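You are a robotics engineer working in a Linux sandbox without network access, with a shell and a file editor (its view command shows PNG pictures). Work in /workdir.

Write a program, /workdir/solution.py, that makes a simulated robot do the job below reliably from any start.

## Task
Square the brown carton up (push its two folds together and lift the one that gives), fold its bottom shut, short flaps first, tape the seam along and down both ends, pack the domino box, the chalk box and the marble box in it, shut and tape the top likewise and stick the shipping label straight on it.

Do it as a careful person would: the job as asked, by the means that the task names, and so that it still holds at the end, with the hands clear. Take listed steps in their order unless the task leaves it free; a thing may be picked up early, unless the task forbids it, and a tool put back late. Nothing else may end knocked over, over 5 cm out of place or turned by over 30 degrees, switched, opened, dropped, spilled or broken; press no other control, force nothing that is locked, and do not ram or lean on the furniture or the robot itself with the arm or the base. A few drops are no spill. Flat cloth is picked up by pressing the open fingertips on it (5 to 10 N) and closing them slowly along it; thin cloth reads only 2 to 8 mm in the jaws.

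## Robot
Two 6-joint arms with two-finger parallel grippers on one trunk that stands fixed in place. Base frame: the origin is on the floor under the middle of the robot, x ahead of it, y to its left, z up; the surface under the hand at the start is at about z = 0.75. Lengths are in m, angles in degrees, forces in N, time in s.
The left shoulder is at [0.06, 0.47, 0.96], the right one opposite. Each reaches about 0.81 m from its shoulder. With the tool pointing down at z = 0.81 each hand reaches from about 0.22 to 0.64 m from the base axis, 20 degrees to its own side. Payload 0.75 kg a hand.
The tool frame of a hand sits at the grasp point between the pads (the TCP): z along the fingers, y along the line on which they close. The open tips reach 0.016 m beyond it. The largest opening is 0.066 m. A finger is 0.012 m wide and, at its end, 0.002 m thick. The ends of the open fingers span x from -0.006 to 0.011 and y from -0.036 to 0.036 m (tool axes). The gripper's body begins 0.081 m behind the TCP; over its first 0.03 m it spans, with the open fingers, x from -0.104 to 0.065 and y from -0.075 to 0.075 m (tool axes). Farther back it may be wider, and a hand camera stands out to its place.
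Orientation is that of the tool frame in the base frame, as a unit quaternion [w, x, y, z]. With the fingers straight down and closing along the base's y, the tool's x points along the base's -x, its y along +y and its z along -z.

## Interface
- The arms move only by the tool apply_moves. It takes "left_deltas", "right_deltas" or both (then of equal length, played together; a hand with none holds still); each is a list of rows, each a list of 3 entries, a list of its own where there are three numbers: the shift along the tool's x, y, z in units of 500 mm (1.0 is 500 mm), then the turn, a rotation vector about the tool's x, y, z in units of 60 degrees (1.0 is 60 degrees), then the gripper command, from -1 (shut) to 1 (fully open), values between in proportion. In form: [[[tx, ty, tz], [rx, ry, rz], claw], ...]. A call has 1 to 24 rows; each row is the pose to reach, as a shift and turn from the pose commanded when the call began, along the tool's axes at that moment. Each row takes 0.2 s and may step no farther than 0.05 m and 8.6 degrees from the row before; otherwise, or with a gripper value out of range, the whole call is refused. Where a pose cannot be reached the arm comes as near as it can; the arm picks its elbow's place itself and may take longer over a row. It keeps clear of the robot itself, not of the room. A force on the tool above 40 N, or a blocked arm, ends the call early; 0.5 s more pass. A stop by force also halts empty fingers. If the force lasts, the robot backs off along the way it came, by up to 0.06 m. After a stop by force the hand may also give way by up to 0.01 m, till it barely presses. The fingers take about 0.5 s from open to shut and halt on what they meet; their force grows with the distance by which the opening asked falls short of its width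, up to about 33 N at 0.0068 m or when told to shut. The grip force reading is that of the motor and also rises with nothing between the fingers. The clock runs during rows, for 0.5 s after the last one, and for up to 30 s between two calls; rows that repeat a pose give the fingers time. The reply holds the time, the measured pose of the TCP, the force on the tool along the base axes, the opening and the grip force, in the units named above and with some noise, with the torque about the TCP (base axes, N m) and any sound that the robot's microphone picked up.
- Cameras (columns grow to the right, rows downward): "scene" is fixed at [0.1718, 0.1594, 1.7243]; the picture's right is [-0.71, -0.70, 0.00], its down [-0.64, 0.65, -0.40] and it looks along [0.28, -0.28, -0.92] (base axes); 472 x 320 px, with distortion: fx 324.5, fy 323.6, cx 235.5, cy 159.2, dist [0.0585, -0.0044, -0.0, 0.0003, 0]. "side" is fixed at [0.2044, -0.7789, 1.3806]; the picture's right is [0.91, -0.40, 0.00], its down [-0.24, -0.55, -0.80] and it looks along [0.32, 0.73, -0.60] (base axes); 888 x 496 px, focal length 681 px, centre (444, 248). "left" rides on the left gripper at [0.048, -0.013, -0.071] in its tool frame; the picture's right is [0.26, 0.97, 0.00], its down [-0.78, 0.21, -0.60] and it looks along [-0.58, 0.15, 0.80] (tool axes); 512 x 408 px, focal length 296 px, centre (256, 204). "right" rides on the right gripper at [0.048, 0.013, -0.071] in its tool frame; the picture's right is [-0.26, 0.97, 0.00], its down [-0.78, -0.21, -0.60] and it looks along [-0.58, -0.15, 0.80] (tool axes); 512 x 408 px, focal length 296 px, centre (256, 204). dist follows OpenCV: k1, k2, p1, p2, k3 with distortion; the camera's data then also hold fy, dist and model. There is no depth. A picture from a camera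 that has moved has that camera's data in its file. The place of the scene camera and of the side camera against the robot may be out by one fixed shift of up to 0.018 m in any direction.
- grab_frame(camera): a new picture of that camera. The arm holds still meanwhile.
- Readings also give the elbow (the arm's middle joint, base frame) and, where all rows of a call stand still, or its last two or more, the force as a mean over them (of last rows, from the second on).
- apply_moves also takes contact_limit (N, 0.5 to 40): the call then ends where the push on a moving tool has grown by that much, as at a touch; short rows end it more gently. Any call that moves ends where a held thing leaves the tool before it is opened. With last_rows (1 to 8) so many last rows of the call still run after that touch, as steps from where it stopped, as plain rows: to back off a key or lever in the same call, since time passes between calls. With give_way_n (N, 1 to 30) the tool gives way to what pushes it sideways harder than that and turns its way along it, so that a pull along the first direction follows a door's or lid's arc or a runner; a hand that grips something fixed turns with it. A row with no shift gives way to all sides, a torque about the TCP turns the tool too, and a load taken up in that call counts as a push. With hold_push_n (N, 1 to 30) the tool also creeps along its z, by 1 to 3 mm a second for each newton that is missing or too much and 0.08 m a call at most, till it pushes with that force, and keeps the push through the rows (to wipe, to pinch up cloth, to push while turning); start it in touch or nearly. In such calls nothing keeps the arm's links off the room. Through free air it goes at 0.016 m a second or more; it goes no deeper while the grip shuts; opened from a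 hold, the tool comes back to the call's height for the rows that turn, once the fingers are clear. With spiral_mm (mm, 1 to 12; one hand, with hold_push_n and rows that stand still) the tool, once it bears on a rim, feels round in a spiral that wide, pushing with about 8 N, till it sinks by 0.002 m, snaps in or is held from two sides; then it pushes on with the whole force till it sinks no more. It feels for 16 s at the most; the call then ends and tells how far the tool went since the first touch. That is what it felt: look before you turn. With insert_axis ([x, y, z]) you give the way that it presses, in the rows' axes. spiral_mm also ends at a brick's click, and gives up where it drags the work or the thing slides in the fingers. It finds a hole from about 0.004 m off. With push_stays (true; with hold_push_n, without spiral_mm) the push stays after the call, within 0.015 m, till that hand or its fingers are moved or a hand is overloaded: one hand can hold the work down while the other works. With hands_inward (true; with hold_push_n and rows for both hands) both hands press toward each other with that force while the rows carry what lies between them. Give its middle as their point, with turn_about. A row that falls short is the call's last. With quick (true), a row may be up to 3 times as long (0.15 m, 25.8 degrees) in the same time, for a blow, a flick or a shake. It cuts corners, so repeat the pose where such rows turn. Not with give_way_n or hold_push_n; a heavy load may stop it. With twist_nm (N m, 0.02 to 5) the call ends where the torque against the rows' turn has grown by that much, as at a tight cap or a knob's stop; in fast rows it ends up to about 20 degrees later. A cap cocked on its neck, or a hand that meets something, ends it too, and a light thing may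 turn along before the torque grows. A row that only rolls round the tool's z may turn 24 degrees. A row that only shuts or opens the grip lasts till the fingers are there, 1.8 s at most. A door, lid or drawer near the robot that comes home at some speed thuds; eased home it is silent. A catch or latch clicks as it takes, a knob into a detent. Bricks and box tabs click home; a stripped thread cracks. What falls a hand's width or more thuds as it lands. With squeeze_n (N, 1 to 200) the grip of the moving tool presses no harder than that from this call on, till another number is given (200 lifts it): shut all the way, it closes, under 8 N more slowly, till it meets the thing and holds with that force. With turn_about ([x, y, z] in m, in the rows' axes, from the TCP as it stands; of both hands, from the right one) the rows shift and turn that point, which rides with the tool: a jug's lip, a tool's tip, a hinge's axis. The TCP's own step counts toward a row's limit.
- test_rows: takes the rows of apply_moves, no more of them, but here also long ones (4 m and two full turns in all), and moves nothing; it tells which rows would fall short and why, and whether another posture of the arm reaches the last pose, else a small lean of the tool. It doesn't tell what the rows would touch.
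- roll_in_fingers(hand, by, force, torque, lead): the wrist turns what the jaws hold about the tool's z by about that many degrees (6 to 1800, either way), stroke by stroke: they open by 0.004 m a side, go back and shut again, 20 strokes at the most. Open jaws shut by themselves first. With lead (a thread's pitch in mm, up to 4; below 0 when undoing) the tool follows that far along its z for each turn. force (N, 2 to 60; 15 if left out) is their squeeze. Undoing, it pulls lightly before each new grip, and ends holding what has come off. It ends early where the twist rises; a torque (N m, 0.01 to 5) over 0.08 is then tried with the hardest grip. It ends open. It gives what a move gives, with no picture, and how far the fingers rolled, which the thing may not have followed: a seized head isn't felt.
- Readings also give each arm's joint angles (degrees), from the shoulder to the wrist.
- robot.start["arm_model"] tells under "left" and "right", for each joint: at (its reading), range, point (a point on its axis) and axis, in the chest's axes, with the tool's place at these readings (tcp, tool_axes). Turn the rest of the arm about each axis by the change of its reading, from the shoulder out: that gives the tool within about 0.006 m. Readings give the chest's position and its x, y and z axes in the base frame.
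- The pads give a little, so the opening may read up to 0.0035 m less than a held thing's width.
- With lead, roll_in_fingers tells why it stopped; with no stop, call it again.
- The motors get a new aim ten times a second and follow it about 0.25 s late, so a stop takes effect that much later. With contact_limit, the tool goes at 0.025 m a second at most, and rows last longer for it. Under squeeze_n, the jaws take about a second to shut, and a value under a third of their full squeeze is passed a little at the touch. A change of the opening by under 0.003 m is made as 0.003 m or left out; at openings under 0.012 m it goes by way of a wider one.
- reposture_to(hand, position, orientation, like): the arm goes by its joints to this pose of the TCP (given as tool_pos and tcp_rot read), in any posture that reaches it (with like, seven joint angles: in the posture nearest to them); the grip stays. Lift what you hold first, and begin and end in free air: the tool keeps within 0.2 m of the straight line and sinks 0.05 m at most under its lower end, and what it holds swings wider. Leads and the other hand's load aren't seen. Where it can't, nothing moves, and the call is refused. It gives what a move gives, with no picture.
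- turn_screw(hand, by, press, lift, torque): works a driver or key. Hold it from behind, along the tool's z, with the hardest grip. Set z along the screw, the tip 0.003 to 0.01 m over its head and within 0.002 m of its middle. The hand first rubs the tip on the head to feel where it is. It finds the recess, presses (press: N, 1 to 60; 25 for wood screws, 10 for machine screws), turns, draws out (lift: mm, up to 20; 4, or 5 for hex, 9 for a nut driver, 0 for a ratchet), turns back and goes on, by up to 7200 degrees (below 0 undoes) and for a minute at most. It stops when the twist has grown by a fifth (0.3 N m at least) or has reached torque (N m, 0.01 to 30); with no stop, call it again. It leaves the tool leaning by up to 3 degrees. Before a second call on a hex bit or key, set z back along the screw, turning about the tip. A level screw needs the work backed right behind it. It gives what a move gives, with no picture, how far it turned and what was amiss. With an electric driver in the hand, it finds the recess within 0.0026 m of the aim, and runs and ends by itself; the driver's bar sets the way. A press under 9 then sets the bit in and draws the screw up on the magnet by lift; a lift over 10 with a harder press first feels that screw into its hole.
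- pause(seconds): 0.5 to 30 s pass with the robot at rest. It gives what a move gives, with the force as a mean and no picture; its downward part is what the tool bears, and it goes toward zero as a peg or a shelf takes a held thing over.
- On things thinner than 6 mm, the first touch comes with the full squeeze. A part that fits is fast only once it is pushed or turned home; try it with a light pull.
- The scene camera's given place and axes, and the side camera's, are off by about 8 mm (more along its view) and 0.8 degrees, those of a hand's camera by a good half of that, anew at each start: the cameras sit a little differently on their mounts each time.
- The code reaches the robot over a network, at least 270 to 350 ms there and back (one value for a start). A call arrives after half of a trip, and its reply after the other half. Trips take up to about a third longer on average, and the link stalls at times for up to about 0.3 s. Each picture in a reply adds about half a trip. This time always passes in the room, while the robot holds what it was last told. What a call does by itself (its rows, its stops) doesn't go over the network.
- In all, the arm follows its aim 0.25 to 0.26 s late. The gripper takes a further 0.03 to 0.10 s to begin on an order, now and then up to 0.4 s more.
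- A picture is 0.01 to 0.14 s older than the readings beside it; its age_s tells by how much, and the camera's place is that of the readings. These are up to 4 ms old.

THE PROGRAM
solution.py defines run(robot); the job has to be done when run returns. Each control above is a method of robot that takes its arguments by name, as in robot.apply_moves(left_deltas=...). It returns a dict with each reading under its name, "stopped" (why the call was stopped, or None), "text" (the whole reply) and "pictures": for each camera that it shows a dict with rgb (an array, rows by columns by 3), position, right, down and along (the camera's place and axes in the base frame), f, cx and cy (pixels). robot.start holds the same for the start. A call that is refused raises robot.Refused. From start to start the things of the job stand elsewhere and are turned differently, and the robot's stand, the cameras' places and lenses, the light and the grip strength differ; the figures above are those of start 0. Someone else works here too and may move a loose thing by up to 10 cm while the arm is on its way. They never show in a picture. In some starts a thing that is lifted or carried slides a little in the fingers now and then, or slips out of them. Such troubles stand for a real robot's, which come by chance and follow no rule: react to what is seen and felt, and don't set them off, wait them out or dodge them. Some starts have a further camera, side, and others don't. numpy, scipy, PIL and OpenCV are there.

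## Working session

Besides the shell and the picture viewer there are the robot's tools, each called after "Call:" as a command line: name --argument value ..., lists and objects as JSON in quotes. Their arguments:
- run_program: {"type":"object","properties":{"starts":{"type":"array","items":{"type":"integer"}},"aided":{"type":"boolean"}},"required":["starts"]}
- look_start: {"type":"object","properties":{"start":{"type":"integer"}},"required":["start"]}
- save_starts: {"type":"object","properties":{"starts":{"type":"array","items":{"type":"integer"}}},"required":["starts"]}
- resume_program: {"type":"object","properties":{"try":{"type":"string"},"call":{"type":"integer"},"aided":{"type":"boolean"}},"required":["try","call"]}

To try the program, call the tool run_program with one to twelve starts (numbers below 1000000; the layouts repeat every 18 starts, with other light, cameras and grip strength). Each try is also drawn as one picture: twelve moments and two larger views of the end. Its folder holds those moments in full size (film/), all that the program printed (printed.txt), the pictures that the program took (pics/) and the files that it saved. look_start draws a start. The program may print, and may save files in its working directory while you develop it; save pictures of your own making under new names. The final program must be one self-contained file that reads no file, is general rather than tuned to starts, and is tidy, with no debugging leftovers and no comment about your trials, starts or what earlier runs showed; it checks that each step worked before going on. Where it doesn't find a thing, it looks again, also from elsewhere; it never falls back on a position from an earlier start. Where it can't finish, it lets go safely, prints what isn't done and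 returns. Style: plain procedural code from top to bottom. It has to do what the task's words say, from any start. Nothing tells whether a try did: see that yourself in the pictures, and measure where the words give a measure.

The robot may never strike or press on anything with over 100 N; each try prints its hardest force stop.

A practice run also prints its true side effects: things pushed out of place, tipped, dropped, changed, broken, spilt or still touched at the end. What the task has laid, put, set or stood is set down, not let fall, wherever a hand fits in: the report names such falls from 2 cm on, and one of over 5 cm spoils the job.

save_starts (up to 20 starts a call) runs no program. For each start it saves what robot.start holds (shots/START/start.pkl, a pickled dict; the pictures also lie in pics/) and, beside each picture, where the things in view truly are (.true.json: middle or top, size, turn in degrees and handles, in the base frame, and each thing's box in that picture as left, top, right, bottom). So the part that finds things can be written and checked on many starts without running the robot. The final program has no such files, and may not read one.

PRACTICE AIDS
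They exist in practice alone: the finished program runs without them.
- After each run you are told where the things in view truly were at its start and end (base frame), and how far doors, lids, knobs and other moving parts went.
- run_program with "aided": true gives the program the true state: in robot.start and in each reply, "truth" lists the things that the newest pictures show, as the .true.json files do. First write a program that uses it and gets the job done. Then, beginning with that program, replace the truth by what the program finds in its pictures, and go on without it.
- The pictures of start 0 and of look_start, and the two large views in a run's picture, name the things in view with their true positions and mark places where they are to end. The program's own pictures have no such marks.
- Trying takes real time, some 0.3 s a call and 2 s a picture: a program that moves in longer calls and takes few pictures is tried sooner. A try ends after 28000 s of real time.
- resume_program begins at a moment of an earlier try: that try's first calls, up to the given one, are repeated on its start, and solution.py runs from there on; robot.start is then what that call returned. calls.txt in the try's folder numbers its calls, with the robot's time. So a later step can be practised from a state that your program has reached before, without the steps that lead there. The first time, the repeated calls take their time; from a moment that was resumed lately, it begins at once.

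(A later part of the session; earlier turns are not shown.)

View /workdir/v/a.png

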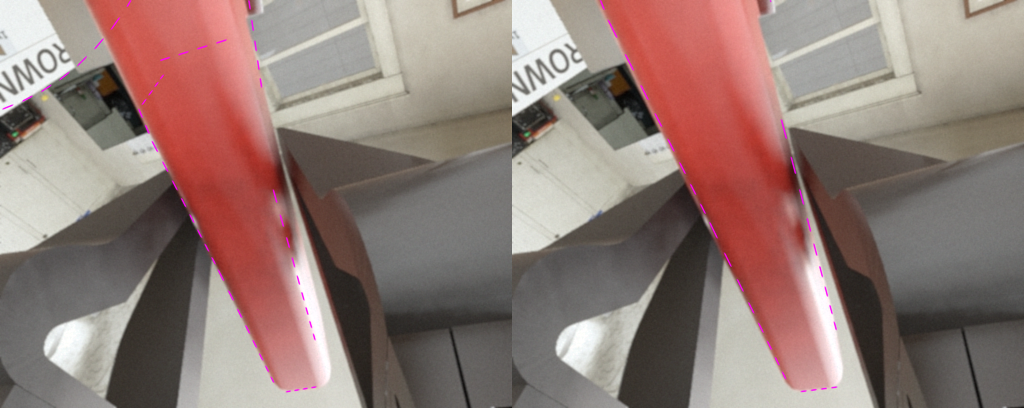

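```bash
cd /workdir && cat src/j_tape.py
```

```text
# ---------------------------------------------------------------- taping

GRIP = np.array([-0.083, -0.0255, 0.022])       # where the lying gun is gripped
NOSE = np.array([0.104, -0.067, 0])             # the corner on which it is tipped up
GUN_MIDDLE = np.array([-0.01, -0.017, 0.029])
GUN_WAY = np.array([(-10, -12, 115, 90, 55, 130), (-5, -12, 115, 90, 20, 90), (0, -12, 90, 45, 16, 45), (0, -12, 74, 0, 16, 0),
                    (0, -12, 106, 0, -16, 0), (0, -12, 95, -85, -40, 88.0)])        # turns the wrist over, the gun on edge
GUN_LEAN = 8        # the hand leans on the handle so that its camera sees the handle's end
ROLL_FACE = np.array([0.0015, 0.003, 0.052])
GUN_EDGES = np.concatenate([        # what that camera sees of the held gun: the roll, the handle, its foot and the plate
    ring_edges(ROLL_FACE, 0.0556, 16, 165, 230), ring_edges(ROLL_FACE, 0.0392, 8, 165, 230),
    ring_edges((0.0017, 0.0029, 0.048), 0.0382, 7, 165, 225),
    line_edges((-0.0604, -0.0147, 0.0185), (-0.063, -0.0126, 0.0368), (-0.0692, -0.0138, 0.0407), (-0.1095, -0.0149, 0.0422), piece=0.005),
    line_edges((-0.1095, -0.0149, 0.0422), (-0.186, -0.0146, 0.042), piece=0.01),
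    line_edges((-0.095, -0.0352, 0.03), (-0.178, -0.0353, 0.031), piece=0.01),
    line_edges((-0.191, -0.018, 0.0422), (-0.191, -0.033, 0.0418), piece=0.004),
    line_edges((-0.0575, -0.0138, 0.013), (-0.0575, -0.035, 0.013), piece=0.005),
    line_edges((-0.035, -0.0419, 0.0045), (-0.076, -0.0378, 0.0043), piece=0.005)])
END, TOP = LONG + CARD + 0.012, HIGH + 0.014       # the roller's middle on an end wall and on the top
TAPE_PER_RIP = 0.03


def gun_axes(tilt, t):
    """The axes of the upright gun whose nose points down and by `tilt` toward t, the way that it tapes."""
    return axes_zx(np.cross(Z, t), t * sind(tilt) - Z * cosd(tilt))


def gun_in_hand(x):
    """The gun's place in the right hand when its handle is shifted by x[:3] and turned by x[3:] in the jaws."""
    R = turn(x[3:]) @ np.diag([1.0, -1, -1])
    return x[:3] - R @ GRIP, R


def hold_gun(x):
    """Note how the gun sits in the right hand."""
    p, R = gun_in_hand(x)
    S['right'].update(seat=x, held=(p, R), point=p + R @ ROLLER, load=p + SHAPES['gun'][0][::3, 0] @ R.T)


def amber(shot):
    """How well each pixel agrees with the tape's colour, which is deeper than the card's."""
    return coloured(shot, AMBER) * (cv2.cvtColor(shot['rgb'], cv2.COLOR_RGB2HSV)[..., 1] > 100)


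def see_gun():
    """See how far the hanging gun has slid and swung in the jaws since it was last seen."""
    def model(x, edges=GUN_EDGES):
        at, axes = gun_in_hand(x)
        return moved((edges, []), p + R @ at, R @ axes)

    def off_colour(x):
        radii = np.repeat((0.046, 0.053, 0.059, 0.066), 16)
        pixels = project(shot, model(x, ROLL_FACE + radii[:, None] * ([heading(a) for a in range(165, 229, 4)] * 4))[0])
        return np.abs(sample(tape, pixels)[:, 0] - (radii < 0.0556)) @ sample(free_view(shot), pixels)[:, 0]

    check(gap('right') > 0.015, 'the gun has slipped out of the hand')
    shot = dict(still_picture('right'), masks=[])
    p, R = shot['tool']
    tape = amber(shot)
    fits = [refine([shot], model, S['right']['seat'] + (slide, 0, deep, -1.5, -swung, 0), (0.0004, 0.0001, 0.0003, 0.2, 0.3, 0.15),
                   blurs=(4, 2.5, 1.6, 1)) for slide, deep, swung in product((-0.003, 0.003, 0.009), (-0.003, 0.001), (-1, 2, 5, 8))]
    x = max(fits, key=lambda fit: fit[2] - 1.5 * off_colour(fit[0]))[0]
    hold_gun(np.array([x[0] + 0.002, 0, x[2] + 0.002, 0, x[4], 0]))
    S['right']['shut'] = gap('right')


def see_roller():
    """See from the left hand, which holds the seam, how far the tape on the gun's roller is to one side. Make up for that."""
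    (_, t, w), (p, R), shot = seam(), pose('right'), still_picture('left')
    line = np.arange(-90, 91) / 1000
    pixels = project(shot, p + R @ S['right']['point'] + t * 0.012 + line[:, None, None] * w + np.outer(np.arange(0, 0.021, 0.004), Z))
    seen = sample(free_view(dict(shot, masks=shot['masks'][:2])), pixels)
    profile = ((sample(amber(shot), pixels) - 0.4) * seen).mean((1, 2))
    score = np.correlate(profile, np.r_[-np.ones(12), np.full(49, 0.5), -np.ones(12)], 'same') - 30 * np.abs(line)
    if score.max() > 8:
        hold_gun(S['right']['seat'] + np.r_[R.T @ w * line[np.argmax(score)], 0, 0, 0])
    S['roller'] = line[np.argmax(score)], score.max()


def with_gun(spot, point, axes):
    """The right hand's pose that brings a spot of the gun to a point."""
    p, R = S['right']['held']
    return (*placed(point, axes @ R.T, p + R @ spot), -1.0)


def tipping(x, roll, swing):
    """The right hand's poses from the gun lying at x to the gun in the air. It is too heavy to be lifted level."""
    flat, t = about_z(x[YAW]), heading(x[YAW] + 180 - swing)
    first, last, nose = flat @ turn(X * roll), gun_axes(-62, t), x[:3] + flat @ NOSE
    poses = [with_gun(GRIP, x[:3] + flat @ GRIP, first)]
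    for _, axes in between((nose, first), (nose, last), 16):
        poses.append(with_gun(NOSE, nose + Z * 0.01 * np.sqrt(1 - axes[2, 2] ** 2), axes))
    return poses + between(poses[-1], with_gun(NOSE, nose + Z * 0.15, gun_axes(-72, t)), 6)


def take_gun():
    """Pick the gun up and bring it over the table's far side. Gives where it lay and how it was taken."""
    def poses_of(option):
        poses = tipping(S['things']['gun'], *option)
        return [backed(poses[0], 0.1, 0.05)] + poses[::2]

    gripped = np.r_[np.zeros(4), GUN_LEAN, 0]
    options = [(abs(roll) / 20 + abs(swing - 30) / 60, (roll, swing)) for roll in (0, 6, 11) for swing in (0, 15, 30, 45, 60)]
    lay = []
    for _ in range(4):
        S['right']['held'] = gun_in_hand(gripped)
        option = reach_for('gun', 'right', lambda: options, poses_of)
        move(right=poses_of(option)[0])
        x = S['things'].pop('gun')
        poses = tipping(x, *option)
        lay.append((x, option))
        move(right=(*poses[0][:2], claw(0.05)), step=0.02, hold=1)
        set_grip('right', -1, hold=4, squeeze_n=200)
        hold_gun(gripped)
        S['right']['squeeze'] = max(S['read']['right_grasp_force'], 15)
        if 0.015 < gap('right') < 0.028 and carry('right', poses[1:17]):
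            S['right']['weight'] = Z * 4.5, S['right']['held'][1] @ (GUN_MIDDLE - GRIP)
            if carry('right', poses[17:]):
                way = [S['right']['aim'], *(GUN_WAY if S['right']['aim'][4] > 0 else GUN_WAY[-1:])]
                swing_joints('right', way[1:])
                return (*lay[0], way)
        empty('right')
        set_grip('right', claw(0.05))
        move(right=backed(aim('right'), 0.08, 0.05))
        S['things']['gun'] = x
        find('gun')
    raise Failed('the gun cannot be picked up')


def put_gun_back(x, option, way):
    swing_joints('right', way[::-1])
    poses = tipping(x, *option)[::-1]
    follow(right=poses[:7])
    empty('right')
    follow(right=poses[7:], hold=1)
    set_grip('right', claw(0.05), hold=3)
    S['things']['gun'] = x
    move(right=backed(poses[-1], 0.1, 0.05))


def rolling(near, up, tilt, push=0 * Z):
    """The right hand's pose with the gun's roller at this place from the carton's middle.

    A push across the gun prises the jaws apart and swings it to the left, and a trailing gun hangs to the right;
    the hand makes up for all that."""
    middle, t, w = seam()
    roller, (lift, bearing) = middle + t * near + w * (S['aside'] + 0.003 * (-50 < tilt < -20)) + Z * up, S['right']['weight']
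    p, R, grip = with_gun(ROLLER, roller, gun_axes(tilt, t))
    strain = (np.cross(roller - p, push) + np.cross(R @ bearing, lift)) @ w / S['right']['squeeze']
    twist = np.sign(strain) * np.interp(abs(strain), (0.02, 0.028, 0.035, 0.058), (0, 3, 8, 25))
    return p - w * 0.0003 * max(twist, 0), turn(w * twist) @ R, grip, push


def roll_to(near, up, tilt, push, step):
    """Roll to a place. The jaws' opening tells how far the gun has twisted in them; if that keeps the roller off, roll on."""
    middle, t, w = seam()
    target, way = rolling(near, up, tilt, push), unit(np.cross(w, push))
    for _ in range(3):
        move(right=target, step=step, hold=1)
        p, R = pose('right')
        twist = 3500 * (gap('right') - S['right']['shut']) * np.sign(push @ (t - Z / 2))
        miss = (middle + t * near + Z * up - p - turn(-w * twist) @ R @ S['right']['point']) @ way
        if abs(miss) < 0.017:
            return
        target = (target[0] + way * np.clip(0.7 * miss, -0.03, 0.03), *target[1:])


def roll_tape(first, last, push):
    """Roll between two places with a growing push, which is given back. Tape that takes is heard to come off the roll;
    till enough of it does, roll again, harder and to either side, since the carton may have swayed."""
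    aside, rips = S['aside'], max(1, norm(np.subtract(last, first)[:2]) // TAPE_PER_RIP)
    for harder, S['aside'] in ((1, aside), (1.2, aside + 0.01), (1.2, aside - 0.01), (1.45, aside)):
        if harder > 1:
            shift('right', unit(push) * -0.008)
            move(right=shifted(rolling(*first), unit(push) * -0.008), step=0.012)
        roll_to(*first, push * harder, 0.004)
        S['heard'] = ''
        roll_to(*last, push * harder * 1.16, 0.006)
        rips -= S['heard'].rpartition('snap')[2].count('rip')
        if rips <= 0:
            return push * harder * 1.16
    return None


def end_push():
    """The roller's push on the far end: enough for the tape to take, and little enough for the jaws."""
    return seam()[1] * np.clip(0.19 * S['right']['squeeze'], 4, 4.8)


def start_tape():
    """Roll the tape up the far end and lead it over the corner. It takes only on the seam's line; False if it does not."""
    swing_joints('right', [inverse('right', *rolling(-END + 0.04, 0.13, 10)[:2], near=GUN_WAY[-1])])
    for _ in range(2):
        see_gun()
        move(right=rolling(-END + 0.04, TOP + 0.04, 14), hold=1)
        see_roller()
        move(right=rolling(-END - 0.022, TOP + 0.03, 14), step=0.02)
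        move(right=rolling(-END - 0.014, -0.006, 14), step=0.02, hold=1)
        push = roll_tape((-END, -0.006, 14), (-END, 0.034, 14), end_push())
        if push is not None:
            move(right=rolling(-END, TOP - 0.014, 14, push * 1.04), step=0.006)
            move(right=rolling(-END - 0.004, TOP + 0.022, 14), step=0.008, hold=1)
            see_gun()
            move(right=rolling(-END, TOP + 0.024, 8), step=0.008)
            move(right=rolling(-END + 0.032, TOP + 0.016, -10), step=0.012, hold=1)
            see_roller()
            move(right=rolling(-END + 0.032, TOP + 0.012, -10), step=0.004)
            move(right=rolling(-END + 0.032, TOP, -10, -Z * 7.5), step=0.004, hold=1)
            longer = pose('right')[0][2] - aim('right')[0][2]
            hold_gun(S['right']['seat'] + np.eye(6)[0] * longer * (longer > 0.007))
            return True
        move(right=rolling(-END - 0.02, TOP + 0.05, 14), step=0.008)
    return False


def cut_tape():
    """Lead the tape round the near corner, roll down that end and tip the gun till its blade cuts."""
    roll_to(END, TOP, -40, S['right']['push'], 0.005)
    move(right=rolling(END + 0.008, TOP + 0.004, -43), step=0.008)
    move(right=rolling(END + 0.018, TOP, -54), step=0.012)
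    move(right=rolling(END + 0.014, TOP - 0.036, -54), step=0.008, hold=1)
    push = roll_tape((END, TOP - 0.035, -54), (END, -0.008, -54), -end_push())
    S['heard'] = ''
    for tilt in (-48, -42, -36, -30, -24):
        if push is not None and 'snap' not in S['heard']:
            move(right=rolling(END, -0.008, tilt, push * 0.9), step=0.008, hold=1)
    move(right=rolling(END + 0.04, 0, -30), step=0.008, hold=1)
    move(right=rolling(END + 0.02, 0.12, -25))


def lay_tape():
    """Roll the tape up the far end, along the seam and down the near end. The left hand lets go once the tape holds."""
    _, t, w = seam()
    if not start_tape() or roll_tape((-END + 0.032, TOP, -10), (-0.025, TOP, -18), -Z * 7.5) is None:
        return shift('right', Z * 0.1)
    lift_off('left', Z * 0.05 + w * 0.06 + t * 0.02)
    try:
        press('left', [pressing(0, 0.06, R) for R in from_left((9, 20, 32, -5), (49, 57))])
    except Failed:
        shift('right', Z * 0.1)
    else:
        roll_tape((-0.025, TOP, -18), (END - 0.028, TOP, -35), -Z * 7.5)
        cut_tape()
    lift_off('left', Z * 0.1 + w * 0.1)
    park('left')


def tape_shown(shots, points, normal):
    """How much the colour at points of the seam's line, on both its sides, is deeper or, with a shine, paler than the card's."""
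    spots = points[:, None, None] + np.outer((-0.052, -0.044, -0.007, 0.007, 0.044, 0.052), seam()[2])[:, None]
    best = np.zeros(len(points))
    for shot in shots:
        level, pixels = np.log(cv2.blur(shot['rgb'], (3, 3)).astype(np.float32) + 10), project(shot, spots[:, :, 0])
        depth = sample(level[..., 0] - level[..., 2], pixels)[..., 0]
        tape, card = depth[:, 2:4], depth[:, [0, 1, 4, 5]]
        seen = sample(free_view(shot), pixels).min((1, 2)) * (unit(shot['p'] - points.mean(0)) @ normal > 0.25)
        best = np.maximum(best, (seen > 0) * np.maximum(tape.min(1) - np.median(card, 1), card.min(1) - tape.max(1)))
    return best


def taped():
    """Whether the tape lies on all of the seam and down both ends."""
    shots = see_carton()
    middle, t, w = seam()
    for hand, out in (('left', t), ('right', -t)):
        points = middle + out * (LONG + CARD) + np.outer((0.022, 0.03, 0.038), Z)
        for lean, swing in ((50, 0), (38, 35), (60, -35)):
            shots.append(look(hand, np.vstack([points - w * 0.06, points + w * 0.06]), 0.25, lean, about_z(swing) @ out))
            if tape_shown(shots, points, out).min() > 0.12:
                break
        else:
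            return False
    return tape_shown(shots, middle + Z * (HIGH + 0.002) + np.outer(np.linspace(-0.1, 0.1, 21), t), Z).min() > 0.12


def tape_seam():
    """Tape the seam of the flaps that the left hand holds down, and again where the tape does not show all along."""
    for S['aside'] in (0, 0, 0.005, -0.005):
        if not S['left']['push'].any():
            hold_seam()
        see_carton(['right'])
        taken = take_gun()
        try:
            lay_tape()
        finally:
            put_gun_back(*taken)
        if not S['left']['push'].any() and taped():
            return
    raise Failed('the tape does not lie along all of the seam')


def close_end():
    """Fold the carton's upper end shut and tape it."""
    shut_flaps()
    tape_seam()
```

```bash
cd /workdir && cat dev/final.sh && cat /tmp/g.py && wc -l src/*.py
```

```text
#!/bin/bash
cd /workdir; cat $(ls src/[a-z]*.py) | grep -v "^ *S\['roller'\] = " > solution.py; python -m py_compile solution.py; wc -l solution.py
exec(open('/workdir/dev/u.py').read())
import re
cv2.setNumThreads(1)
src=open('src/j_tape.py').read()
exec(src.replace('(-0.003, 0.003, 0.009)',sys.argv[1]))
gap=lambda h:.022
out=[]
for d,st in [('129_start409','128_start409'),('130_start409','128_start409')]+[(r,r) for r in '113_start74 115_start83 120_start123 120_start126 120_start127 120_start129 116_start100 115_start80'.split()]:
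    state(st,'survey1'); k=0
    for l in open(f'runs/{d}/log.txt'):
        if ' take_gun ' in l or k==0: hold_gun(np.r_[np.zeros(4), GUN_LEAN, 0]); k=1
        if ' see_gun ' not in l: continue
        v=[float(x) for x in re.findall(r'-?\d+\.?\d*',l)]
        s=pickle.load(open(f'runs/{d}/shot_%03d.pkl'%v[0],'rb')); s.pop('free',None); still_picture=lambda h:s
        see_gun(); e=S['right']['point']*1000-v[7:10]; out.append('%d:%d,%d'%(v[7],round(e[0]),round(e[2])))
print(sys.argv[1],' '.join(out))
   370 src/a_base.py
   183 src/b_calib.py
   197 src/c_room.py
   210 src/d_vision.py
   119 src/e_things.py
   160 src/f_look.py
   234 src/g_square.py
   139 src/h_turn.py
   194 src/i_fold.py
   297 src/j_tape.py
   227 src/k_pack.py
   115 src/l_label.py
    21 src/y_job.py
    29 src/z_run.py
  2495 total
```

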